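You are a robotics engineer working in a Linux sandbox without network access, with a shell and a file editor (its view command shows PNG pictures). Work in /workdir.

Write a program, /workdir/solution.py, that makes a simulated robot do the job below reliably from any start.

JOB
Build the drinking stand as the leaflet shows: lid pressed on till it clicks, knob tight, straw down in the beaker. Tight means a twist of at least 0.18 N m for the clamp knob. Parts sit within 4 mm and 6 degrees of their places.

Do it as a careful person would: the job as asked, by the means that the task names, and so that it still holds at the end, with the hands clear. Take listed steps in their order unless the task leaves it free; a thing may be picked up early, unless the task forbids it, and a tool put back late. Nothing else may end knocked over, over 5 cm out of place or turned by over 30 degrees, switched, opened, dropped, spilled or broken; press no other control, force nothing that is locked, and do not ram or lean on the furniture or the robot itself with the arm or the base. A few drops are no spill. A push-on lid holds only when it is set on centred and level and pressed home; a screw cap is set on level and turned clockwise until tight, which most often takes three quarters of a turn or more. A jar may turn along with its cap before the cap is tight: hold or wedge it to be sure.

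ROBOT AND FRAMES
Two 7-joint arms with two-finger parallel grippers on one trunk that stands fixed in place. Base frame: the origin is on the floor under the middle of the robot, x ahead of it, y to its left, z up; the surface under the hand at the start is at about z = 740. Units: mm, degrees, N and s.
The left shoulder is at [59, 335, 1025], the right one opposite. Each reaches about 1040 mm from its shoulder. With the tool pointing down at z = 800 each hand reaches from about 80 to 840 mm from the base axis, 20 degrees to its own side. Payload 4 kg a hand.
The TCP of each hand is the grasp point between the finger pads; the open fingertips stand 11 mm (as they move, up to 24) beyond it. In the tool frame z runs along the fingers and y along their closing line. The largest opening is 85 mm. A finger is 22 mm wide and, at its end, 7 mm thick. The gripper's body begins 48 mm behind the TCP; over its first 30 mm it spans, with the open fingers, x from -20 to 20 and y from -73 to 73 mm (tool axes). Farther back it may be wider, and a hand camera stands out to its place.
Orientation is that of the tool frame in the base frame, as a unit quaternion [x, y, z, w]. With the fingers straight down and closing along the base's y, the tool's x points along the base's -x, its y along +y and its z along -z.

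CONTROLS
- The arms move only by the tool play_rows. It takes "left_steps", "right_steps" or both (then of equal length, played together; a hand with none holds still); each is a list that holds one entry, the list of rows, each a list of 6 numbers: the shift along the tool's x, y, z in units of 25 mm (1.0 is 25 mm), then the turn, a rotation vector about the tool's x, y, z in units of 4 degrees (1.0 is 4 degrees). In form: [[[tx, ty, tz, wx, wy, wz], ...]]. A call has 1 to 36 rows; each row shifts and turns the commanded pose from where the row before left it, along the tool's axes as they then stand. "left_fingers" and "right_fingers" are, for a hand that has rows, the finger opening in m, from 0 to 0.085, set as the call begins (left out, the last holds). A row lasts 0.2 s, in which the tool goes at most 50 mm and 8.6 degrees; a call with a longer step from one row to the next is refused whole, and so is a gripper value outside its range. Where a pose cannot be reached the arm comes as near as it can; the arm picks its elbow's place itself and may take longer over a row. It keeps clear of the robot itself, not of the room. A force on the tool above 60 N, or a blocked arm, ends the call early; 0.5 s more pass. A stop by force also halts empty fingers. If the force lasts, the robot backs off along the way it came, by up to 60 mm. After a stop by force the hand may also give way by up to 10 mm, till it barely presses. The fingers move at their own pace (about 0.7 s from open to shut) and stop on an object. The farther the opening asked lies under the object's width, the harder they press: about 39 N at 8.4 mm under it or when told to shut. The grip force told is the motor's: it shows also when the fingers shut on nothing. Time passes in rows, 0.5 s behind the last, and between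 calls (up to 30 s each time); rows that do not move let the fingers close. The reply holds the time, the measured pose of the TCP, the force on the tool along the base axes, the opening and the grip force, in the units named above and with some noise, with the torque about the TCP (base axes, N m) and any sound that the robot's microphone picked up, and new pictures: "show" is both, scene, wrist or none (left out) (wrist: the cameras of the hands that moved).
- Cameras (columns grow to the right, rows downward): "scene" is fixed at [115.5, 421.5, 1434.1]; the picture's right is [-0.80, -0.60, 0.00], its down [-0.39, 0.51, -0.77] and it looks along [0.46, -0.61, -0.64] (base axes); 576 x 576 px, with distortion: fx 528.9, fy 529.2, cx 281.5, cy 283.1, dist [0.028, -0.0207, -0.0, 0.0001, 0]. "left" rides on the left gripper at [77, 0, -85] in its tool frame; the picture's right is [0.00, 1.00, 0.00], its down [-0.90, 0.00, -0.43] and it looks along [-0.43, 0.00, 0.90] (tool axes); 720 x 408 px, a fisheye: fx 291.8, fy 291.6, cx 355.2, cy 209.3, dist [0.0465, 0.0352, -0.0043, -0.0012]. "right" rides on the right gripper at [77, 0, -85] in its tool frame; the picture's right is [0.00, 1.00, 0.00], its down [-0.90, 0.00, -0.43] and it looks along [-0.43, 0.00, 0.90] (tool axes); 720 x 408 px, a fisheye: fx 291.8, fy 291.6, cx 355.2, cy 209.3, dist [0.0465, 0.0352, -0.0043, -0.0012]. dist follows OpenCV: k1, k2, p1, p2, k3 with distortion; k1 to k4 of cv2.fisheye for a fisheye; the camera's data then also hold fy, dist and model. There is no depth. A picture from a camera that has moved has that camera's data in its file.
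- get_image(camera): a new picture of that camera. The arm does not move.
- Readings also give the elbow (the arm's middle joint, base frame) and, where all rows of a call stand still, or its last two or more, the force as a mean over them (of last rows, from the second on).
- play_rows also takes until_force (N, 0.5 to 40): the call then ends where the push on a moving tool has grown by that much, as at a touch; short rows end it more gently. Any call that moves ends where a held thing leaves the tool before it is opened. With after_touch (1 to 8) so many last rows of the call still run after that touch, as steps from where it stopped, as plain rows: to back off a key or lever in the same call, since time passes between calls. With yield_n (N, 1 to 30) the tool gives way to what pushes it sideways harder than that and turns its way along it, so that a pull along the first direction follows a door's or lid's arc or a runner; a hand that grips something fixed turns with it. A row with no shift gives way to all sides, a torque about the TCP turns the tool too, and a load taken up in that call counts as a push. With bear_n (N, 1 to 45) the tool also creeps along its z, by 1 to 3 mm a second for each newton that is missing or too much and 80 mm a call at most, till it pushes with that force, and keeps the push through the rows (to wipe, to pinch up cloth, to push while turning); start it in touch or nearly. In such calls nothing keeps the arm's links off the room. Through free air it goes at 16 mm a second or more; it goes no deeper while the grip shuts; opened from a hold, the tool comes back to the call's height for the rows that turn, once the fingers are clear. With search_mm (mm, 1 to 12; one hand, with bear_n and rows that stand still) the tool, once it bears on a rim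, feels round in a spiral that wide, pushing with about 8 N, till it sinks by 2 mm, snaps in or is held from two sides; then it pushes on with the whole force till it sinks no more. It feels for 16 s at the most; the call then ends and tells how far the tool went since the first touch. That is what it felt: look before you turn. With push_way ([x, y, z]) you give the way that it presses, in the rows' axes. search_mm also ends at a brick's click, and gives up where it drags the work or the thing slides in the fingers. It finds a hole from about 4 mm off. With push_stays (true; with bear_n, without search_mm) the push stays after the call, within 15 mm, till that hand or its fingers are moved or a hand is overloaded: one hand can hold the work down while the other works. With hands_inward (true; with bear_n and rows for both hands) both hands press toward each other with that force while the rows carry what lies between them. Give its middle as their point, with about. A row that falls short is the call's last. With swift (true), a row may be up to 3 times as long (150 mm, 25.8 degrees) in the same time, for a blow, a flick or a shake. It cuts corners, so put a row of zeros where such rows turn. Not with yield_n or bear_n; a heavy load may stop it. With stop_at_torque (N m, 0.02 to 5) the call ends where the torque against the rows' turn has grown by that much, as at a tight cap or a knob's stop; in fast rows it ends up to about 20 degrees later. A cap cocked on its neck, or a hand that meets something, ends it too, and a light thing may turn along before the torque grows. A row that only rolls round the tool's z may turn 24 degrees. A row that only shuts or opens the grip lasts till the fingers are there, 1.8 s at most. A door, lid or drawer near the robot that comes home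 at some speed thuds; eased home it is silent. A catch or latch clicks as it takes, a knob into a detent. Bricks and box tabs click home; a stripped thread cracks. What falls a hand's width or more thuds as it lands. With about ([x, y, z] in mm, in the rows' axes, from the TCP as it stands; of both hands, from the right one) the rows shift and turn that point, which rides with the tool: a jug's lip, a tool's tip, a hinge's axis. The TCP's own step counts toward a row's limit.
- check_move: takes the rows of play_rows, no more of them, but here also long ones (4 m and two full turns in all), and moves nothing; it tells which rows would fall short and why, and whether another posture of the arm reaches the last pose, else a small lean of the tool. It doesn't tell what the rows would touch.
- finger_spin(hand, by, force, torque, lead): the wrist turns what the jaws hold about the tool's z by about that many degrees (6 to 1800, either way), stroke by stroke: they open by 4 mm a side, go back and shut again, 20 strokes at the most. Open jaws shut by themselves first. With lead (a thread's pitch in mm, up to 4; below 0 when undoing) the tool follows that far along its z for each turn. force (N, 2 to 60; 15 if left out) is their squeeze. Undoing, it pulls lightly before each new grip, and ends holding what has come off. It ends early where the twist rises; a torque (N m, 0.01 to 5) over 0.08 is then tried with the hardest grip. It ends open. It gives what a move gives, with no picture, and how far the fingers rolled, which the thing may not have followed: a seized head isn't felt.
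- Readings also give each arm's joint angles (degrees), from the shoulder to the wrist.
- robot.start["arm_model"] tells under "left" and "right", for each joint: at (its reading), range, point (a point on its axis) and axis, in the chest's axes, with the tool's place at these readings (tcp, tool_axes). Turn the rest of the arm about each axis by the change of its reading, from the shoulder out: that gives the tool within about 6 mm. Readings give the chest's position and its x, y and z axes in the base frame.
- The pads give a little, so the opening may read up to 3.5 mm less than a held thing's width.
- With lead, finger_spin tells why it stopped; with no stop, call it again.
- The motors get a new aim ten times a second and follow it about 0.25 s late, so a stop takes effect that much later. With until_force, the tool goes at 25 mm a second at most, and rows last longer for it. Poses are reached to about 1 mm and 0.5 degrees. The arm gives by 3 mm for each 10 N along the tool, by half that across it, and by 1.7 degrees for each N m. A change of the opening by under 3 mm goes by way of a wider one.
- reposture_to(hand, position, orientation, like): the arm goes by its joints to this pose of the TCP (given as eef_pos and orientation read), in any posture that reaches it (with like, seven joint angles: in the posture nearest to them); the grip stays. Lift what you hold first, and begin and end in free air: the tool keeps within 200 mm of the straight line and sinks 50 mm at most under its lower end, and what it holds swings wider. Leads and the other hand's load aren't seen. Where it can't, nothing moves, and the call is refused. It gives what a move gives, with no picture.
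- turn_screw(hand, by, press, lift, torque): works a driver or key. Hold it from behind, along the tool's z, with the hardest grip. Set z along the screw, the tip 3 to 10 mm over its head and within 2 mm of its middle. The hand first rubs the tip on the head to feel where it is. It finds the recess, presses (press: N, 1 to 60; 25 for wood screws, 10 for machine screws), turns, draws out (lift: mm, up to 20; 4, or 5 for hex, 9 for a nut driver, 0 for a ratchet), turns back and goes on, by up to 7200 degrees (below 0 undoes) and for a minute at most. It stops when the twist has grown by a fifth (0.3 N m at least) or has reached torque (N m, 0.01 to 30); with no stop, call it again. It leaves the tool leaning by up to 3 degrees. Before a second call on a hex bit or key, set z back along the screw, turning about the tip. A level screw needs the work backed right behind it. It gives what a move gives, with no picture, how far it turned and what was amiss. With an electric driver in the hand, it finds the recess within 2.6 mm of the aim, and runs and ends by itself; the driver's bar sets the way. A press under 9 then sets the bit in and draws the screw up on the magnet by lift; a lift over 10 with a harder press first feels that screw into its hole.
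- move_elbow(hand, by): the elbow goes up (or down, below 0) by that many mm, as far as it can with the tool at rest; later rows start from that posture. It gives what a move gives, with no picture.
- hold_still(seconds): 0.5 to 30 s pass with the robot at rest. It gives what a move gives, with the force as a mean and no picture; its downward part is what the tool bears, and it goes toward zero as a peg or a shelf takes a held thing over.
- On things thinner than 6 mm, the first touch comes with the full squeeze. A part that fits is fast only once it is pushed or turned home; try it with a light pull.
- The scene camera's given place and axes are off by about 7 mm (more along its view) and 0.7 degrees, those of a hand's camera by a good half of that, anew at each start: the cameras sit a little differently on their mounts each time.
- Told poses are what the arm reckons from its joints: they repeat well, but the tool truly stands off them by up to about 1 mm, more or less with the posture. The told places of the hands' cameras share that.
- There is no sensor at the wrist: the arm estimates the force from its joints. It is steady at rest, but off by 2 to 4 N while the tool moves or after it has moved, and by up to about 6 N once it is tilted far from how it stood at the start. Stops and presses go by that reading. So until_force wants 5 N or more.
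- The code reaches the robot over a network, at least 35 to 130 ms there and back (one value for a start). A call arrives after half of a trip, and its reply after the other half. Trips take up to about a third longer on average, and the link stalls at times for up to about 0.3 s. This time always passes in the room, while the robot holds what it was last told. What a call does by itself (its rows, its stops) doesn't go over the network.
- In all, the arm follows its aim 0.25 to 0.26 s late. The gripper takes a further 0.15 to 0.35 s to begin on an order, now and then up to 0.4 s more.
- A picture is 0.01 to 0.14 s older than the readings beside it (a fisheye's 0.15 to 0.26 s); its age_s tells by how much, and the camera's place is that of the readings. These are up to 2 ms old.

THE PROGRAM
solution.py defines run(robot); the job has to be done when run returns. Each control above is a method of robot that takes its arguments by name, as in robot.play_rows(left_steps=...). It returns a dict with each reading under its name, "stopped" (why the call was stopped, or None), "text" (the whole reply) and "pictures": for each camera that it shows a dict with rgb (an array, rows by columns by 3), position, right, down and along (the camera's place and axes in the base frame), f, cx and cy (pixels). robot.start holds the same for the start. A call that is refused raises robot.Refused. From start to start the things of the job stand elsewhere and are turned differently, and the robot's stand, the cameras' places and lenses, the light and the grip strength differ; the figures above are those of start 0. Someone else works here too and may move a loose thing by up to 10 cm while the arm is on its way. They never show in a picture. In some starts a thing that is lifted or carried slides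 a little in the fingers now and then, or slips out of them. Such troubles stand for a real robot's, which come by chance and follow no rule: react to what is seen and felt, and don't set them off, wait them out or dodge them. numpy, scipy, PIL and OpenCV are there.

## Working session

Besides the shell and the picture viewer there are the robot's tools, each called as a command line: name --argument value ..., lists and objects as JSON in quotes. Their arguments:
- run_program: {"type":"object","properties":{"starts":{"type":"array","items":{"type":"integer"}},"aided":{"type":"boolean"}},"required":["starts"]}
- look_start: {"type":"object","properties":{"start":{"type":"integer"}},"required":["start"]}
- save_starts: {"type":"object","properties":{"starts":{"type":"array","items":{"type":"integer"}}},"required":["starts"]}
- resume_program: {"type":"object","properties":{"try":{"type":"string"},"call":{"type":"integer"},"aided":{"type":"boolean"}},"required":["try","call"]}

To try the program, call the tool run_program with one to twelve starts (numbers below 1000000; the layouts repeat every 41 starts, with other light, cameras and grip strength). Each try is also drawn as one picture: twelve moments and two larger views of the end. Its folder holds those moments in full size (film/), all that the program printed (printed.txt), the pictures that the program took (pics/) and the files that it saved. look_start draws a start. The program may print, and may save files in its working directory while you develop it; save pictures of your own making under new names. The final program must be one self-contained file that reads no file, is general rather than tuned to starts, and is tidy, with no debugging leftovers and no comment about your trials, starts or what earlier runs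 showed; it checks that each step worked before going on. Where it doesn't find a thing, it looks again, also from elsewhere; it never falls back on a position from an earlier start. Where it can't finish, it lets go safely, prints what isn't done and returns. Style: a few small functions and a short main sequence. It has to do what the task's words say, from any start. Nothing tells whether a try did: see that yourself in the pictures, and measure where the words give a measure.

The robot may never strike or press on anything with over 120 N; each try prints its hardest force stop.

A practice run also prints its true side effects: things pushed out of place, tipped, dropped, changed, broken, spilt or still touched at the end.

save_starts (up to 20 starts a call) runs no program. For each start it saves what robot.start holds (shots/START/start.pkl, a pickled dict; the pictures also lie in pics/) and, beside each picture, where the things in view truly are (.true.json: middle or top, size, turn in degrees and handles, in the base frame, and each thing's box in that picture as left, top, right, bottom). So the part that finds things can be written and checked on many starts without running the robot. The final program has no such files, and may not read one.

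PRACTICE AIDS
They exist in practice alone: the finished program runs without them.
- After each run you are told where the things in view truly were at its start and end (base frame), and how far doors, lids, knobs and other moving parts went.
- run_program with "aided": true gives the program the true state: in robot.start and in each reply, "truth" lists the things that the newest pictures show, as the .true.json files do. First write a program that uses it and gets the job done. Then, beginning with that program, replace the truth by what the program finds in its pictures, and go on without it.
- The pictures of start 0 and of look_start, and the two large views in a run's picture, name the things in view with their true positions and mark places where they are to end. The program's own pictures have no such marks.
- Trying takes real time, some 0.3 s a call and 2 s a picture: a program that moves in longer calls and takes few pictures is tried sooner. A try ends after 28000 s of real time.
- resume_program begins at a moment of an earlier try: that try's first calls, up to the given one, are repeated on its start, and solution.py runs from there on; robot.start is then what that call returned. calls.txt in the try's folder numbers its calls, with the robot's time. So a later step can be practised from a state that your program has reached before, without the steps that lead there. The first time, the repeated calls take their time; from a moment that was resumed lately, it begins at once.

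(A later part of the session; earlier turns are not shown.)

```bash
cd /workdir; cat src/5_plan.py; cat dev/dry.py
```

```text
# ---------------------------------------------------------------- choosing grasps

BACK = frame(z=-65)
HOVER = 12


class Move(namedtuple('Move', 'cost hand grasp width onto goal entry')):
    """goal is the thing's pose on the thing that it is set onto, or in the base frame where that is None."""

    def place(self):
        return self.goal if self.onto is None else self.onto.pose @ self.goal


def wide(width):
    return min(width + 22, 85)


def grasps(thing, grip, daring):
    """A grip's width, its tool poses in the thing's frame (by kind and by turn about it), and the kinds' costs."""
    x, z, width, cost = grip
    sides, turns = ([0, 180], [0]) if thing.turns == 1 else ([0], np.arange(0, 360, 360 / (thing.turns or 12)))
    side, pitch, depth = np.array(list(product(sides, range(-170, 181, 10), (0, 3, 6, 10, 15)))).T
    poses = frame(x, 0, z, side, pitch) @ DOWN @ frame(z=depth - fingertips(width))
    balls = np.vstack([hand_balls(width + 6), hand_balls(wide(width))])
    gaps = np.min([(distance(thing.solids, mapped(poses @ frame(z=-back), balls[:, :3])) - balls[:, 3]).min(-1)
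                   for back in (0, 15)], 0)
    costs = cost + 1.5 * (15 - depth) + .25 * abs(pitch - 5) + random.uniform(0, daring, len(poses))
    return width, frame(yaw=turns) @ poses[gaps > 1.8, None], costs[gaps > 1.8]


def stay_costs(hand, width, tools, rise, others):
    """What it costs to reach these tool poses with open fingers, and to rise from them with the thing."""
    stations = [tools, tools @ frame(z=BACK[2, 3] / 2), tools @ BACK, frame(z=rise / 2) @ tools, frame(z=rise) @ tools]
    reach = np.min([hand.reach(station) for station in stations], 0)
    lean, slant = np.degrees(np.arccos(np.clip(-tools[..., 2, 2], -1, 1))), abs(tools[..., 2, 1])
    able, room = (reach > 4) & (slant < .4) & (lean < 82), np.zeros(reach.shape)
    room[able] = headroom(tools[able], hand_balls(width))
    able &= room > .5
    gaps = np.min([clearance(station[able], hand_balls(wide(width)), others) for station in stations], 0)
    costs = np.full(able.shape, np.inf)
    costs[able] = np.where(gaps > 2, np.maximum(15 - gaps, 0) ** 2 / 6 + np.maximum(40 - reach[able], 0) / 3, np.inf)
    return costs + abs(hand.twist(tools)) / 60 + np.maximum(lean - 50, 0) / 2 + 40 * slant + 6 * (room < 2.2)


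def moves(bench, thing, start, onto, goal, entry, choices):
    """The ways to bring a thing with one grasp from a pose to a goal, the best first."""
    others, result = bench.others(thing), []
    end = goal if onto is None else onto.pose @ goal
    for hand, (width, poses, costs) in product(bench.hands, choices):
        if onto is not None and thing.name == 'knob':
            costs = np.where(poses[:, 0, 2, 2] < -.93, costs, np.inf)
        put = stay_costs(hand, width, end @ poses, entry + HOVER, others)
        kinds = np.flatnonzero(np.isfinite(put.min(1) + costs))
        take = stay_costs(hand, width, start @ poses[kinds], 50, others)
        for kind, row in zip(kinds, take):
            first, last = poses[kind, row.argmin()], poses[kind, put[kind].argmin()]
            cost = costs[kind] + row.min() + put[kind].min()
            result.append(Move(cost, hand, first, width, onto, goal @ last @ inv(first), entry))
    return sorted((move for move in result if move.cost < np.inf), key=lambda move: move.cost)


def elbow_room(bench, thing, poses):
    """How far the thing would be from all others in these poses."""
    return clearance(poses, np.c_[thing.skin, 0 * thing.skin[:, 0]], bench.others(thing))


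def relays(bench, thing, seat, choices):
    """Moves to free spots on the table; first those from where the thing can be brought straight to its seat."""
    result, near = [], bench.base.pose[0, 3]
    rests = [rest for rest in thing.rests[:2] if rest[2, 2] > thing.pose[2, 2] - .6] or thing.rests
    for _ in range(300):
        x, y, yaw = random.uniform([near - 180, -350, 0], [near + 30, 250, 360])
        spot = frame(x, y, TABLE, yaw) @ random.choice(rests)
        first = elbow_room(bench, thing, spot) > 39 and moves(bench, thing, thing.pose, None, spot, 10, choices)
        if first:
            second = moves(bench, thing, spot, *seat, choices)
            result.append(first[0]._replace(cost=first[0].cost + (second[0].cost if second else 200)))
        if len(result) == 16:
            break
    return sorted(result, key=lambda move: move.cost)


def plan(bench, thing, daring):
    """The best move that the arm can make; with daring, one that may be further down the list."""
    onto = bench.things[thing.onto]
    seat = onto, inv(onto.seat) @ thing.seat, thing.entry
    choices = [grasps(thing, grip, daring) for grip in thing.grips]
    for direct in (True, False):
        options = moves(bench, thing, thing.pose, *seat, choices) if direct else relays(bench, thing, seat, choices)
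        for move in options[:12]:
            take, put = thing.pose @ move.grasp, move.place() @ move.grasp
            way = [take @ BACK, take, frame(z=50) @ take, frame(z=move.entry + HOVER) @ put, put, put @ BACK]
            if move.cost < 70 + 2 * daring or not direct:
                if move.hand.can_pass([move.hand.place_of(pose) for pose in way]):
                    return move
    thing.doubted = True
    raise Trouble(f'no way to bring the {thing.name} to the stand')
"""Dry run of the planner: dry.py 'layout:X,Y' ... (layout shifted so that the base is at X,Y)"""
import sys; sys.path.insert(0,'/workdir/dev')
from lab import *
def layout(s):
    T={}
    for f in sorted(glob.glob(f'/workdir/shots/{s}/pics/*.true.json')): T.update(true_poses(g,json.load(open(f))['things']))
    return T
def play(self,poses,opening=None,**k):
    self.pose=poses[-1]
    if opening is not None: self.opening=opening
Hand.play=play
def go_home(self,things): self.pose=self.park
Hand.go_home=go_home
for spec in sys.argv[1:]:
    s,_,xy=spec.partition(':'); T=layout(s); b=Bench(Stub()); c=(T['base']@frame(50))[:2,3]
    d=np.array(eval(xy))-c if xy else np.zeros(2)
    if 'leaflet' not in T: T['leaflet']=frame(c[0]+255,c[1]+60,740,-92)@frame(0,-29,133,90,-63)
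    for n,t in b.things.items(): t.pose=frame(*d)@T[n] if n in T else None; t.doubted=False
    out=f'{spec} base {(c+d).round()} missing {[n for n in b.things if n not in T]}:'; t0=time.time()
    for t in b.parts:
        if t.pose is None: t.pose=b.base.pose@t.seat; continue
        for attempt in range(4):
            try:
                b.park(); m=plan(b,t,4*attempt); h=m.hand; take=t.pose@m.grasp
                b.travel(h,take@BACK,wide(m.width)); lifts=frame(z=np.arange(50,231,30)); h.pose=lifts[np.argmax(elbow_room(b,t,lifts@t.pose)>18)]@take
                h.held,h.width,h.hold,h.opening=t,m.width,inv(m.grasp),m.width
                above=frame(z=m.entry+HOVER+np.array([20,0]))@m.place()@m.grasp
                try: b.travel(h,above[0] if h.reach(above[0])>10 else above[1])
                finally: h.held=None
                t.pose=m.place(); out+=f' {t.name[:2]}{"" if m.onto else "~"}{h.side[0].upper()}{m.cost:.0f}/{np.degrees(np.arccos(-(t.pose@m.grasp)[2,2])):.0f}'
                if m.onto: break
            except Trouble as e: out+=f' [{str(e)[:22]}]'
        else: out+=f' FAIL-{t.name}'; t.pose=b.base.pose@t.seat
    print(out,f'{time.time()-t0:.0f}s',flush=True)
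```

```bash
cd /workdir; cat src/6_act.py
```

```text
# ---------------------------------------------------------------- building

TOUCH = 7
TAPS = [(0, 0)] + [(r * np.cos(t + r), r * np.sin(t + r)) for r in (1.4, 2.8) for t in np.arange(6) * 5 * np.pi / 3]


def aim(bench, hand, thing, grasp):
    """Looks at a thing and returns the tool's pose for the grasp."""
    before = thing.pose
    bench.observe(hand, thing, thing.carrier)
    if thing.doubted or thing.apart(before, thing.pose) > 12:
        raise Trouble(f'the {thing.name} is not where it was')
    return thing.pose @ grasp


def pick(bench, move, thing):
    """Grips a thing and lifts it clear, looking before the approach and again before the fingers shut."""
    hand, grasp = move.hand, move.grasp
    bench.travel(hand, thing.pose @ grasp @ BACK, wide(move.width))
    hand.shift(aim(bench, hand, thing, grasp) @ BACK)
    hand.way_out = hand.pose
    thing.doubted = hand.shift(thing.pose @ grasp, until_force=1.5 * TOUCH)
    if thing.doubted:
        raise Trouble(f'the hand met something at the {thing.name}')
    hand.shift(aim(bench, hand, thing, grasp))
    astray = gap(np.eye(4), inv(thing.pose @ grasp) @ hand.pose) * [1, 0, 1, 0, 1, 0]
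    hand.grip(0)
    thing.doubted = not -6 < hand.opening - move.width < 3
    if thing.doubted:
        raise Trouble(f'the fingers missed the {thing.name}')
    thing.origin, thing.carrier, thing.fell = (thing.pose, thing.carrier), None, None
    hand.held, hand.width = thing, move.width
    hand.hold = hand.first_hold = inv(grasp @ nudged(np.eye(4), astray))
    lifts = frame(z=np.arange(50, 231, 30))
    hand.way_out = lifts[np.argmax(elbow_room(bench, thing, lifts @ thing.pose) > 18)] @ hand.pose
    hand.withdraw()


def line_up(bench, move, offset):
    """Brings the held thing over its place by sight and returns its pose there."""
    hand, thing, rise = move.hand, move.hand.held, move.entry + HOVER
    for _ in range(4):
        bench.observe(hand, move.onto, move.onto and move.onto.carrier)
        goal = frame(*offset) @ thing.turned_like(move.place(), thing.pose)
        tool = goal @ inv(hand.hold)
        if move.onto and thing.apart(hand.hold, inv(move.grasp)) > 5:
            if stay_costs(hand, move.width, tool[None], rise, bench.others(thing))[0] == np.inf:
                raise Trouble(f'the {thing.name} has slid too far in the fingers')
        error = gap(hand.pose, frame(z=rise) @ tool)
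        if norm(error * [1, 1, .4, 1, 1, 1]) > 15:
            bench.travel(hand, frame(z=rise) @ tool)
        else:
            hand.shift(frame(z=rise) @ tool)
        if norm(error) < 5:
            return goal
    raise Trouble(f'the {thing.name} does not come to rest over its place')


def lower(hand, goal, entry, beyond):
    """Lowers the held thing until it touches and returns how far it then is above its goal."""
    def height():
        return (hand.pose @ hand.hold)[2, 3] - goal[2, 3]
    hand.way_out, tool = hand.pose, goal @ inv(hand.hold)
    for force in (TOUCH, 2 * TOUCH):
        if not hand.play(frame(z=np.r_[np.arange(height() - 4, -beyond, -12), -beyond]) @ tool, until_force=force):
            raise Trouble(f'nothing is under the {hand.held.name}')
        if not 4 < height() < entry - 20:
            break
        tool = frame(z=-height()) @ hand.pose
    return height()


def press(hand):
    """Presses the lid down, a little at a time, and returns whether it clicked."""
    rest = hand.force[2]
    for _ in range(12):
        if 'snap' in hand.text or hand.force[2] - rest > 32:
            break
        hand.shift(frame(z=-2) @ hand.pose, 1)
    return 'snap' in hand.text


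def put(bench, move):
    """Sets the held thing in its place, feeling around for the way in where it does not go at once."""
    hand, thing = move.hand, move.hand.held
    above = frame(z=move.entry + HOVER + np.array([20, 0])) @ move.place() @ inv(hand.hold)
    bench.travel(hand, above[0] if hand.reach(above[0]) > 10 else above[1])
    for offset in TAPS:
        goal = line_up(bench, move, np.multiply(offset, 2.2 if thing.name == 'straw' else 1))
        height = lower(hand, goal, move.entry, 12 if move.onto else 30)
        if press(hand) if move.onto and thing.name == 'lid' else height < min(4.5, .45 * move.entry):
            thing.pose, hand.held, hand.way_out = goal, None, hand.pose @ BACK
            return hand.withdraw()
        hand.withdraw()
    bench.base.doubted = True
    raise Trouble(f'the {thing.name} does not go in')


def seated(bench, thing, pictures):
    """Whether the pictures show the part at its place on the stand."""
    onto = bench.things[thing.onto]
    place = onto.pose @ inv(onto.seat) @ thing.seat
    fit = bench.standing(thing, place, pictures)
    if fit.support > .35:
        thing.pose = thing.turned_like(fit.pose, place)
    return fit.support > .35 or fit.score > FOUND


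def assemble(bench, thing, attempt):
    """Moves a part onto the stand, or to a spot from where it can get there, and returns whether it is on the stand."""
    if not bench.survey(thing, bench.base):
        raise Trouble(f'the {thing.name if thing.doubted else "base"} is not to be seen')
    if thing.carrier is not bench.base:
        move = plan(bench, thing, 4 * attempt)
        pick(bench, move, thing)
        put(bench, move)
        thing.carrier = move.onto and bench.base
        picture = bench.observe(move.hand, thing.carrier or thing)
        if not move.onto and thing.pose[2, 2] < .99:
            thing.lose(thing.pose)
        if move.onto and not seated(bench, thing, [picture]) and thing.name != 'lid':
            thing.lose(thing.pose)
            raise Trouble(f'the {thing.name} is not in its place')
    return thing.carrier is bench.base


def tighten(bench, attempt):
    """Screws the knob down and returns whether the twist rose to well over what counts as tight."""
    knob = bench.things['knob']
    upright = frame(*knob.pose[:3, 3]) @ frame(z=32.5) @ DOWN
    hand = min(bench.hands, key=lambda hand: norm(hand.posture(upright)[0]))
    upright = upright @ frame(yaw=hand.twist(upright))
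    grasp = inv(knob.pose) @ upright
    bench.travel(hand, hand.within_reach(upright, BACK), wide(34))
    bench.observe(hand, bench.base)
    hand.way_out = hand.pose
    for depth in (0, 1.5, 3, 4.5, 6, 6, 6, 6):
        if hand.shift(knob.pose @ grasp @ frame(z=depth), until_force=2 * TOUCH):
            raise Trouble('the hand met something at the knob')
        if hand.spin(720, .35):
            return True
    return False


def put_back(bench, hand):
    """Returns the held thing to where it came from."""
    thing = hand.held
    (pose, carrier), thing.origin = thing.origin, None
    put(bench, Move(0, hand, inv(hand.hold), hand.width, None, pose, 30))
    thing.carrier = carrier


def let_go(hand):
    """Opens the fingers; what they still hold, if only by a thin end, is first set down on whatever is under it."""
    hand.settle()
    hand.way_out = hand.pose
    if hand.opening > 2:
        hand.shift(frame(z=TABLE - hand.pose[2, 3]) @ hand.pose, until_force=1.5 * TOUCH)
    if hand.held:
        hand.held.lose(hand.pose @ hand.hold)
    hand.held = None
    hand.withdraw()


def clear_hands(bench):
    """Gets the hands out from among the things, empties them and parks them."""
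    for hand in bench.hands:
        hand.withdraw()
        if hand.held and hand.held.origin:
            put_back(bench, hand)
        elif hand.held or hand.squeeze > 10:
            let_go(hand)
    bench.park()


def insist(bench, step):
    """Tries a step, each time from clear hands, until it tells that it is done."""
    for attempt in range(10):
        try:
            clear_hands(bench)
            if step(attempt):
                return True
        except Trouble as trouble:
            print(f'Trouble: {trouble}.')
    return False


def run(robot):
    bench = Bench(robot)
    steps = [('finding the parts', bench.first_survey)]
    steps += [(f'fitting the {part.name}', partial(assemble, bench, part)) for part in bench.parts]
    steps.insert(-1, ('tightening the knob', partial(tighten, bench)))
    for name, step in steps:
        if not insist(bench, step):
            print(f'Not done: {name}, and the steps after it.')
            break
    if not insist(bench, lambda attempt: True):
        print('Not done: clearing the hands.')
```

```bash
cd /workdir; cat src/1_geo.py src/3_move.py
```

```text
"""Builds the drinking stand with two arms and their hand cameras.

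Each part is a small solid model. It is found by its colour, measured by fitting its edges to the pictures,
and moved with a grasp and a path that are checked against the other things. Units: mm, degrees, N.
"""
from collections import namedtuple
from functools import partial
from itertools import combinations, product

import cv2
import numpy as np
from numpy.linalg import inv, norm
from scipy.spatial.transform import Rotation

TABLE = 740.0
AREA = np.array([[230.0, -720.0], [860.0, 520.0]])
DOWN = np.diag([-1.0, 1.0, -1.0, 1.0])
random = np.random.default_rng(0)

# Ranges of log(red / green), log(yellow / blue) and log brightness, each relative to the table top.
# Steel mirrors the table or, as a glint, the ceiling.
COLOURS = {
    'teal': [(-3, -.3), (-1.3, -.17), (-2.5, .1)], 'green': [(-1.2, -.17), (-.1, .7), (-2.8, .1)],
    'orange': [(.25, 2), (.3, 3), (-2.5, .2)], 'blue': [(-3, -.3), (-3, -.6), (-2.5, -.4)],
    'wood': [(.035, .24), (.09, .5), (-1.1, .3)], 'white': [(-.17, 0), (-.3, -.1), (-.4, 1)],
    'paper': [(-.13, 0), (-.24, -.08), (-.5, .4)], 'slate': [(-.22, 0), (-.45, -.14), (-2.5, -.35)],
    'black': [(-.2, .14), (-.4, .2), (-4, -.6)], 'steel': [(-.12, .13), (-.25, .25), (-.8, -.17)],
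    'glint': [(-.2, .02), (-.45, -.1), (-.3, 1.2)]}


class Trouble(Exception):
    """A step did not go as planned."""


# ---------------------------------------------------------------- poses and shapes

def rigid(shift, rotation):
    pose = np.tile(np.eye(4), (*np.shape(shift)[:-1], 1, 1))
    pose[..., :3, :3], pose[..., :3, 3] = rotation.as_matrix().reshape(pose[..., :3, :3].shape), shift
    return pose


def frame(x=0, y=0, z=0, yaw=0, pitch=0, roll=0):
    """A pose as a 4x4 matrix, or a stack of them where the arguments are arrays."""
    v = np.stack(np.broadcast_arrays(x, y, z, yaw, pitch, roll), -1).astype(float)
    return rigid(v[..., :3], Rotation.from_euler('ZYX', v[..., 3:].reshape(-1, 3), degrees=True))


def nudged(pose, step):
    """The pose shifted by step[:3] and turned about its origin by step[3:], both in the outer axes."""
    step = np.asarray(step, float)
    turned = rigid(step[..., :3], Rotation.from_rotvec(step[..., 3:].reshape(-1, 3), degrees=True)) @ pose
    turned[..., :3, 3] = pose[..., :3, 3] + step[..., :3]
    return turned


def gap(start, end):
    """The step that nudges one pose into another."""
    turn = Rotation.from_matrix(end[:3, :3] @ start[:3, :3].T).as_rotvec(degrees=True)
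    return np.r_[end[:3, 3] - start[:3, 3], turn]


def mapped(pose, points):
    return points @ np.swapaxes(pose[..., :3, :3], -1, -2) + pose[..., None, :3, 3]


def heading(pose):
    return np.degrees(np.arctan2(pose[..., 1, 0], pose[..., 0, 0]))


# A box (half sizes a, b) or a cone (radii a, b) on the x axis; one without a colour is a hole.
Solid = namedtuple('Solid', 'round x a b low high colour')


def box(x, a, b, low, high, colour=None):
    return Solid(False, x, a, b, low, high, colour)


def cone(x, a, b, low, high, colour=None):
    return Solid(True, x, a, b, low, high, colour)


def outside(a, b):
    return np.hypot(np.maximum(a, 0), np.maximum(b, 0)) + np.minimum(np.maximum(a, b), 0)


def distance(solids, points):
    """Signed distance from points to a shape."""
    result = np.full(points.shape[:-1], np.inf)
    for s in solids:
        x, y, z = points[..., 0] - s.x, points[..., 1], points[..., 2]
        if s.round:
            side = np.hypot(x, y) - np.interp(z, [s.low, s.high], [s.a, s.b])
        else:
            side = outside(abs(x) - s.a, abs(y) - s.b)
        ends = np.maximum(s.low - z, z - s.high)
        result = np.minimum(result, outside(side, ends)) if s.colour else np.maximum(result, -outside(side, ends - .6))
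    return result


def line(start, end, most=40):
    """Points along a line, each followed by the line's direction."""
    start, run = np.array(start, float), np.subtract(end, start)
    count = int(np.clip(norm(run) / 2.5, 2, most))
    return np.c_[start + run * (np.arange(count)[:, None] + .5) / count, np.tile(run / norm(run), (count, 1))]


def rims(s):
    """The edges of a solid."""
    if s.round:
        t = np.linspace(0, 2 * np.pi, int(np.clip(2.5 * s.b, 12, 72)), endpoint=False)
        return [np.c_[s.x + r * np.cos(t), r * np.sin(t), 0 * t + z, -np.sin(t), np.cos(t), 0 * t]
                for r, z in ((s.a, s.low), (s.b, s.high))]
    corners = [(s.x - s.a, -s.b), (s.x + s.a, -s.b), (s.x + s.a, s.b), (s.x - s.a, s.b)]
    return [line((*corners[i], z0), (*corners[j], z1)) for i in range(4)
            for j, z0, z1 in ((i - 1, s.low, s.low), (i - 1, s.high, s.high), (i, s.low, s.high))]


def flanks(s, eye):
    """The two lines where a cone's side turns away from the eye."""
    radius = s.a + (s.b - s.a) * (eye[2] - s.low) / (s.high - s.low)
    spread = np.arccos(np.clip(radius / np.hypot(eye[0] - s.x, eye[1]), -1, 1))
    return [line((s.x + s.a * np.cos(t), s.a * np.sin(t), s.low), (s.x + s.b * np.cos(t), s.b * np.sin(t), s.high))
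            for t in np.arctan2(eye[1], eye[0] - s.x) + np.array([-spread, spread])]


class Thing:
    """A part or fixture: its shape, how it is gripped, where it belongs and where it is now.

    turns: how many ways it fits, turned about its z (0: round).
    rests: the pitches at which it can be on the table; the second is the halfway step from upside down.
    grips: (x, z, width, cost) of places to hold it. seat: its (x, z) on the base.
    entry: how far above the seat its way in begins. onto: what it is set on.
    """

    def __init__(self, name, solids, turns=1, rests=(0,), grips=(), seat=(0, 0), entry=0, onto=None):
        self.name, self.solids, self.turns, self.grips, self.entry, self.onto = name, solids, turns, grips, entry, onto
        self.seat = frame(seat[0], 0, seat[1])
        self.pose, self.carrier, self.doubted, self.origin, self.fell = None, None, True, None, None
        self.bulk = [s._replace(low=-140) if s.colour == 'paper' else s for s in solids]
        edges = np.vstack([e for s in solids for e in rims(s)])
        self.creases = edges[abs(abs(self.filled(edges) - .5) - .28) < .19]
        low, high = edges[:, :3].min(0), edges[:, :3].max(0)
        self.middle, self.radius = (low + high) / 2, norm(high - low) / 2
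        spread = 4 + self.radius / 30
        near = random.choice(self.creases[:, :3], 20000)
        near += random.uniform(-1.3, 1.3, near.shape) * np.minimum(spread, high - low)
        skins = [cloud[(abs(distance(solids, cloud) + 1.3) < .9) & (cloud[:, 2] > 3)][:200]
                 for cloud in (near, random.uniform(low, high, (20000, 3)))]
        self.skin = random.permutation(np.vstack(skins))
        self.halo = near[distance(solids, near) > 1.1 * spread][:200]
        self.rests = [frame(pitch=pitch) @ frame(*-self.middle) for pitch in rests]
        self.rests = [frame(z=-mapped(rest, edges[:, :3])[:, 2].min()) @ rest for rest in self.rests]

    def filled(self, edges):
        """The share of a small circle around each edge point that lies in the material."""
        u = np.cross(edges[:, 3:], [.3, .5, .81])
        u /= norm(u, axis=1)[:, None]
        t = np.arange(16)[:, None, None] * np.pi / 8 + .1
        circle = edges[:, :3] + .25 * (np.cos(t) * u + np.sin(t) * np.cross(edges[:, 3:], u))
        return (distance(self.solids, circle) < 0).mean(0)

    def edges(self, eye):
        """The creases, and the flanks as they show from the eye."""
        sides = np.vstack([np.zeros((0, 6))] + [e for s in self.solids if s.round and s.colour for e in flanks(s, eye)])
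        return np.vstack([self.creases, sides[abs(self.filled(sides) - .4) < .3]])

    def colours(self, points):
        """The colour of the solid nearest to each point."""
        solids = [s for s in self.solids if s.colour]
        nearest = np.argmin([distance([s], points) for s in solids], 0)
        return np.array([list(COLOURS).index(s.colour) for s in solids])[nearest]

    def spot(self, pose=None):
        """The x and y of the thing's middle."""
        return mapped(self.pose if pose is None else pose, self.middle)[0, :2]

    def level(self, pose):
        """Whether in this pose the thing is in one of its rests on the table."""
        tilts = np.arccos(np.clip([other[2, 2] for other in (pose, *self.rests)], -1, 1))
        return any(abs(tilt - tilts[0]) < .014 and abs(pose[2, 3] - TABLE - rest[2, 3]) < .5
                   for rest, tilt in zip(self.rests, tilts[1:]))

    def merit(self, fit):
        """A fit's score, with more for a rest on the table and, after a fall, less where only one view shows it."""
        lone = self.fell is not None and fit.views < 2
        return fit.score + (.08 - .2 * lone if self.level(fit.pose) else -.4 * lone)

    def lose(self, pose):
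        """Notes that the thing has gone from this pose to somewhere unknown."""
        self.pose, self.carrier, self.doubted, self.fell = None, None, True, self.spot(pose)

    def turned_like(self, pose, like):
        """Of the poses in which the thing looks the same, the one nearest to another pose."""
        between = inv(pose) @ like
        turn = np.degrees(np.arctan2(between[1, 0] - between[0, 1], between[0, 0] + between[1, 1]))
        return pose @ frame(yaw=np.round(turn * self.turns / 360) * 360 / self.turns if self.turns else turn)

    def righted(self, pose):
        """The pose, turned over if it is upside down and the thing looks the same either way up."""
        flip = pose[2, 2] < 0 and self.name in ('ring', 'spacer', 'guide')
        return pose @ frame(z=2 * self.middle[2], roll=180) if flip else pose

    def apart(self, pose, other):
        """How far the thing's surface moves at most between two poses."""
        return norm(mapped(self.turned_like(pose, other), self.skin) - mapped(other, self.skin), axis=1).max()


def catalogue():
    """The fixtures, then the parts in the leaflet's order."""
    square_hole = box(0, 8.2, 8.2, 0, 16)
    return {thing.name: thing for thing in [
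        Thing('leaflet', [box(0, 148, 210, 3, 6, 'paper')], rests=[-63]),
        Thing('block', [box(0, 65, 35, 0, 29.7, 'wood')], 2),
        Thing('base', [box(50.2, 84.5, 59.5, 0, 9.5, 'slate'), box(0, 14, 14, 9.5, 38, 'slate'),
                       cone(78, 32.8, 32.8, 9.5, 12, 'wood'), box(0, 9, 9, 13, 38)]),
        Thing('post', [box(0, 7.9, 7.9, 0, 161.4, 'steel'), box(0, 14, 14, 25, 30.6, 'steel'),
                       cone(0, 2.8, 2.8, 161.4, 172.4, 'steel')],
              4, [92, 0], [(0, 126, 16, 0), (0, 138, 16, 2), (0, 100, 16, 1)], (0, 13), 25, 'base'),
        Thing('ring', [box(0, 14.1, 14.1, 0, 16, 'teal'), box(30, 16, 6, 0, 16, 'teal'),
                       cone(77.8, 34.1, 34.1, 0, 16, 'teal'), cone(77.8, 29.8, 29.8, 0, 16), square_hole],
              1, [0], [(22, 9, 12, 0), (26, 9, 12, 1), (29, 9, 12, 2), (33, 9, 12, 3)], (0, 44), 142, 'post'),
        Thing('spacer', [box(0, 12, 12, 0, 100, 'black'), box(0, 8.2, 8.2, 0, 100)],
              4, [0, 90], [(0, 81, 24, 0), (0, 70, 24, 1)], (0, 60), 126, 'post'),
        Thing('beaker', [cone(0, 24.8, 29.1, 0, 112, 'green'), cone(0, 22.8, 26.9, 4, 112)],
              0, [0, 88, 180], [(0, 92, 57, 0), (0, 25, 51, 25)], (78, 12), 48, 'base'),
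        Thing('lid', [cone(0, 26.5, 26.5, 0, 7.5, 'white'), cone(0, 32.1, 32.1, 7.5, 10, 'white'),
                      cone(0, 10.7, 10.7, 10, 24.5, 'white'), cone(0, 4.2, 4.2, 0, 22), cone(0, 4.2, 6.5, 22, 24.5)],
              0, [0, 65, 146, 180], [(0, 19.5, 22, 0), (0, 8.7, 64, 30)], (78, 117), 8, 'beaker'),
        Thing('guide', [box(0, 14.2, 14.2, 0, 16, 'orange'), box(42, 28, 6, 1, 15, 'orange'),
                        cone(78, 10.7, 10.7, 0, 16, 'orange'), cone(78, 4.2, 4.2, 0, 13.5),
                        cone(78, 4.2, 6.8, 13.5, 16), square_hole],
              1, [0], [(33, 9, 12, 0), (42, 9, 12, 1)], (0, 160), 26, 'post'),
        Thing('knob', [cone(0, 12, 12, 0, 12.5, 'black'), cone(0, 16.6, 16.6, 12.5, 24.5, 'black')],
              0, [0, 90, 70, 180], [(0, 24, 34, 0), (0, 4, 24, 25), (0, 18.5, 34, 3)], (0, 182), 6, 'post'),
        Thing('straw', [cone(0, 3.5, 3.5, 0, 188.4, 'steel'), cone(0, 5.4, 5.4, 188.4, 211, 'blue'),
                        cone(0, 5.4, 4.2, 211, 223.5, 'blue'), cone(0, 2.7, 2.7, 220, 223.5)],
              0, [90], [(0, 208, 11, 0), (0, 110, 7, 70), (0, 25, 7, 80)], (78, 16), 160, 'guide')]}


def fingertips(opening):
    """How far the fingertips stand beyond the TCP."""
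    return np.sqrt(57.15 ** 2 - (opening / 2 - 5.2) ** 2) - 32.4


def hand_balls(opening, count=7):
    """The gripper, camera and wrist as balls (x, y, z, radius) in the tool frame."""
    y, z = opening / 2, fingertips(opening)
    rods = [((x, y + 4, z - 4, 4), (x, y + 4, z - 36, 4)) for x in (-7, 0, 7)]
    rods += [((x, y + 7.5, z - 30, 7), (x, 12.7, -62, 7)) for x in (-12, 0, 12)]
    rods += [((x, y + 25, z - 36, 9), (x, 60, -72, 10)) for x in (-8, 8)]
    rods += [((x, y + 16, z - 36, 9), (x, 36, -68, 12)) for x in (-9, 9)]
    rods += [((0, y + 12, z - 22, 9), (0, y + 22, z - 36, 9)), ((0, 0, -68, 20), (0, 45, -72, 20)),
             ((56, 0, -153, 22), (56, 30, -153, 22))]
    rods += [tuple(np.multiply(rod, [1, -1, 1, 1])) for rod in rods]
    rods += [((0, 0, -98, 38), (0, 0, -310, 50)), ((-40, 0, -102, 22), (80, 0, -100, 22))]
    return np.vstack([np.linspace(a, b, count) for a, b in rods])
# ---------------------------------------------------------------- moving

ELBOW_OUT = [-88, 33, -106, 95, 32, 95, 101]


def clearance(poses, balls, things):
    """For each tool pose: the least gap between the balls and the things, up to 40 mm."""
    centres = mapped(poses, balls[:, :3])
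    radii = np.broadcast_to(balls[:, 3], centres.shape[:-1])
    gaps = np.full(radii.shape, 40.0)
    for thing in things:
        local = mapped(inv(thing.pose), centres)
        near = norm(local - thing.middle, axis=-1) < thing.radius + radii + 40
        gaps[near] = np.minimum(gaps[near], distance(thing.bulk, local[near]) - radii[near])
    return gaps.min(-1)


def headroom(poses, balls):
    return (mapped(poses, balls[:, :3])[..., 2] - balls[:, 3]).min(-1) - TABLE


def tool_poses(places):
    """Tool poses from rows of x, y, z, yaw, pitch, roll; with no turn the fingers point down."""
    return frame(*np.moveaxis(np.asarray(places), -1, 0)) @ DOWN


def between(places, step, turn):
    """Places along the lines through the given ones, at most a step and a turn apart."""
    counts = [int(max(norm((b - a)[:3]) / step, norm((b - a)[3:]) / turn)) + 1 for a, b in zip(places, places[1:])]
    return np.vstack([np.linspace(a, b, count + 1)[1:] for a, b, count in zip(places, places[1:], counts)])


class Hand:
    """One arm with its gripper and camera.

    camera: its told pose in the tool frame. mount: how it truly sits off that pose.
    held: the thing in the fingers, with its width there and its pose in the tool frame, now (hold) and at first.
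    gape: the last opening asked for.
    way_out: where to go in a straight line first, while the fingers are among the things.
    """

    def __init__(self, robot, side):
        self.robot, self.side, self.sign = robot, side, 1 if side == 'left' else -1
        self.shoulder = np.add(robot.start['chest position'], [60, 333 * self.sign, 0])
        self.park = tool_poses([350, 470 * self.sign, 1100, 60 * self.sign, 0, 0])
        self.mount, self.table_colour = np.eye(4), None
        self.held, self.width, self.hold, self.first_hold, self.gape, self.way_out = None, None, None, None, 85, None
        self.read(robot.start)
        shot = robot.start['pictures'][side]
        axes = Rotation.from_matrix(np.transpose([shot['right'], shot['down'], shot['along']]))
        self.camera = inv(self.pose) @ rigid(shot['position'], axes)

    def read(self, reply):
        self.pose = rigid(reply[f'{self.side}_eef_pos'], Rotation.from_quat(reply[f'{self.side}_orientation']))
        self.opening, self.force = reply[f'{self.side}_opening'], np.array(reply[f'{self.side}_wrist_force'])
        self.squeeze, self.roll = reply[f'{self.side}_grip_force'], reply[f'{self.side}_joint angles'][6] * self.sign
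        self.text, self.stopped = reply.get('text', ''), reply.get('stopped')
        if self.held and self.opening < self.width - 6:
            lost, self.held = self.held, None
            lost.lose(self.pose @ self.hold)
            raise Trouble(f'the {lost.name} slipped out')

    def call(self, control, **arguments):
        try:
            return getattr(self.robot, control)(**arguments)
        except self.robot.Refused as refusal:
            raise Trouble(f'{control} was refused: {refusal}')

    def settle(self):
        self.read(self.call('hold_still', seconds=.6))

    def look(self):
        self.settle()
        return Picture(self.call('get_image', camera=self.side)['pictures'][self.side], self)

    def posture(self, poses):
        """The wrist's place from the shoulder, the forearm's angle to that line, and the middle of the yaw's range."""
        wrist = poses[..., :3, 3] - 309.5 * poses[..., :3, 2] - self.shoulder
        length = np.clip(norm(wrist, axis=-1), 110, 735)
        forearm = np.degrees(np.arccos((length ** 2 - 78225) / (628.8 * length)))
        return wrist, forearm, np.degrees(np.arctan2(wrist[..., 1], wrist[..., 0])) + (180 - .55 * forearm) * self.sign

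    def twist(self, poses):
        return (heading(poses @ DOWN) - self.posture(poses)[2] + 180) % 360 - 180

    def place_of(self, pose):
        lean = Rotation.from_matrix((pose @ DOWN)[:3, :3]).as_euler('ZYX', degrees=True)[1:]
        return np.r_[pose[:3, 3], self.posture(pose)[2] + self.twist(pose), lean]

    def reach(self, poses):
        """Roughly how many mm each pose lies within the arm's reach, on its own side of the other arm."""
        wrist, forearm, _ = self.posture(poses)
        length = norm(wrist, axis=-1)
        bend = np.degrees(np.arccos(np.clip((wrist * poses[..., :3, 2]).sum(-1) / length, -1, 1))) - .8 * forearm
        return np.min([724 - length, length - 280, 4 * (108 - bend), 3 * (160 - abs(self.twist(poses))),
                       wrist[..., 0] - 110, poses[..., 1, 3] * self.sign + 300], 0)

    def within_reach(self, pose, back):
        """A pose back from this one, with the tool leaning toward the shoulder as far as the arm's reach calls for."""
        axis = np.cross(self.shoulder - pose[:3, 3], pose[:3, 2])
        poses = nudged(pose, np.outer(range(20), np.r_[0, 0, 0, axis / norm(axis)])) @ back
        return poses[np.argmax(self.reach(poses) > 15)]

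    def rows(self, poses):
        units = [25, 25, 25, 4, 4, 4]
        return [(gap(np.eye(4), inv(a) @ b) / units).tolist() for a, b in zip([self.pose, *poses], poses)]

    def can_pass(self, places):
        rows = self.rows(tool_poses(between([self.place_of(self.pose), *places], 200, 40)))
        try:
            return 'fall short' not in self.call('check_move', **{f'{self.side}_steps': [rows]})['text']
        except Trouble:
            return True

    def play(self, poses, opening=None, **options):
        """Goes through the poses; with until_force it returns whether it touched."""
        rows = self.rows(poses)
        if opening is not None:
            options[f'{self.side}_fingers'], self.gape = opening / 1000, opening or self.gape
        for first in range(0, len(rows), 36):
            self.read(self.call('play_rows', **{f'{self.side}_steps': [rows[first:first + 36]]}, **options))
            if 'out of reach' in self.text or self.stopped and 'until_force' not in options:
                raise Trouble(f'the {self.side} arm stopped short')
            if self.stopped:
                return True
        return False

    def shift(self, pose, step=12, **options):
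        """A straight move."""
        steps = between([np.zeros(6), gap(self.pose, pose)], step, 4)
        return self.play(nudged(self.pose, steps), **options)

    def grip(self, opening):
        self.play([self.pose] * 4, opening)

    def spin(self, by, torque):
        """Screws with the fingers, rolls them back to where they began, and returns whether that torque was reached."""
        roll = self.roll
        self.read(self.call('finger_spin', hand=self.side, by=by, force=15, torque=torque, lead=1.0))
        reached, back = 'torque' in (self.stopped or ''), roll - self.roll
        self.play(self.pose @ frame(yaw=np.linspace(0, back, int(abs(back) / 8) + 2)[1:]))
        return reached

    def withdraw(self):
        """Takes the way out, with the fingers open unless they hold a thing."""
        way_out, self.way_out = self.way_out, None
        if way_out is not None:
            if not self.held:
                self.grip(np.clip(self.opening, self.gape, 85))
            self.shift(way_out)

    def balls(self, opening):
        balls = hand_balls(opening)
        if self.held:
            points = mapped(self.hold, np.vstack([self.held.skin[:80], self.held.creases[::8, :3]]))
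            balls = np.vstack([balls, np.c_[points, np.full(len(points), 2)]])
        return balls

    def routes(self, goal):
        """Ways to the goal, each as a few places, the short ones first."""
        ends = np.array([self.place_of(self.pose), self.place_of(goal)])
        ends = np.array([ends[0], ends.mean(0), ends[1]])
        inward = (self.shoulder - ends[:, :3]) * [1, 1, 0] / 600
        ways = [ends[1:]]
        for wild in np.linspace(0, 1, 150):
            rise = np.maximum(random.uniform(760, 1150) - ends[:, 2], random.uniform(0, 60, 3))[:, None]
            vias = ends + random.normal(size=(3, 6)) * [[25], [70], [25]] * [1, 1, .3, .3, .2, 0] * wild
            vias[:, :3] += rise * ([0, 0, 1] + inward * wild * random.uniform(0, .8))
            ways.append([*vias, ends[2]])
        return sorted(([ends[0], *way] for way in ways), key=lambda way: len(between(way, 15, 3.5)))

    def travel(self, goal, things, opening=None):
        """Goes to the goal by a short way that keeps clear of the things, and a low one when it carries something."""
        balls, options = self.balls(max(self.opening, opening or 0)), []
        for way in self.routes(goal):
            poses = tool_poses(np.vstack([way[0], between(way, 15, 3.5)]))
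            if options and len(poses) > min(cost for cost, _ in options):
                break
            ramp = np.minimum(np.arange(len(poses)), np.arange(len(poses))[::-1])
            reach = self.reach(poses)
            if reach.min() < min(0, reach[0] - 5, reach[-1] - 5):
                continue
            heights = headroom(poses, balls)
            gaps = np.minimum(clearance(poses, balls, things), heights)
            if (gaps > np.minimum(12, min(gaps[0], gaps[-1]) - 3 + 2 * ramp)).all():
                lofty = (heights - heights.min()).sum() / 100 if self.held else 0
                options.append((len(poses) + np.maximum(35 - gaps, 0).sum() / 6 + lofty, way))
        for _, way in sorted(options, key=lambda option: option[0])[:4]:
            if self.can_pass(way[1:]):
                return self.play(tool_poses(between(way, 30, 7)), opening)
        raise Trouble(f'no free way for the {self.side} arm')

    def go_home(self, things):
        """Rises into free air and goes from there to the parking place, in the posture with the elbow out."""
        if norm(gap(self.pose, self.park)) < 10:
            return
        if self.pose[2, 3] < 1050:
            place = self.place_of(self.pose)
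            high = np.r_[.75 * place[:2] + .25 * self.park[:2, 3], 1080, place[3], .7 * place[4:]]
            try:
                self.travel(tool_poses(high), things)
            except Trouble:
                self.shift(frame(z=1060 - self.pose[2, 3]) @ self.pose)
        try:
            self.read(self.call('reposture_to', hand=self.side, position=self.park[:3, 3].tolist(), like=ELBOW_OUT,
                                orientation=Rotation.from_matrix(self.park[:3, :3]).as_quat().tolist()))
        except Trouble:
            self.travel(self.park, things)
```

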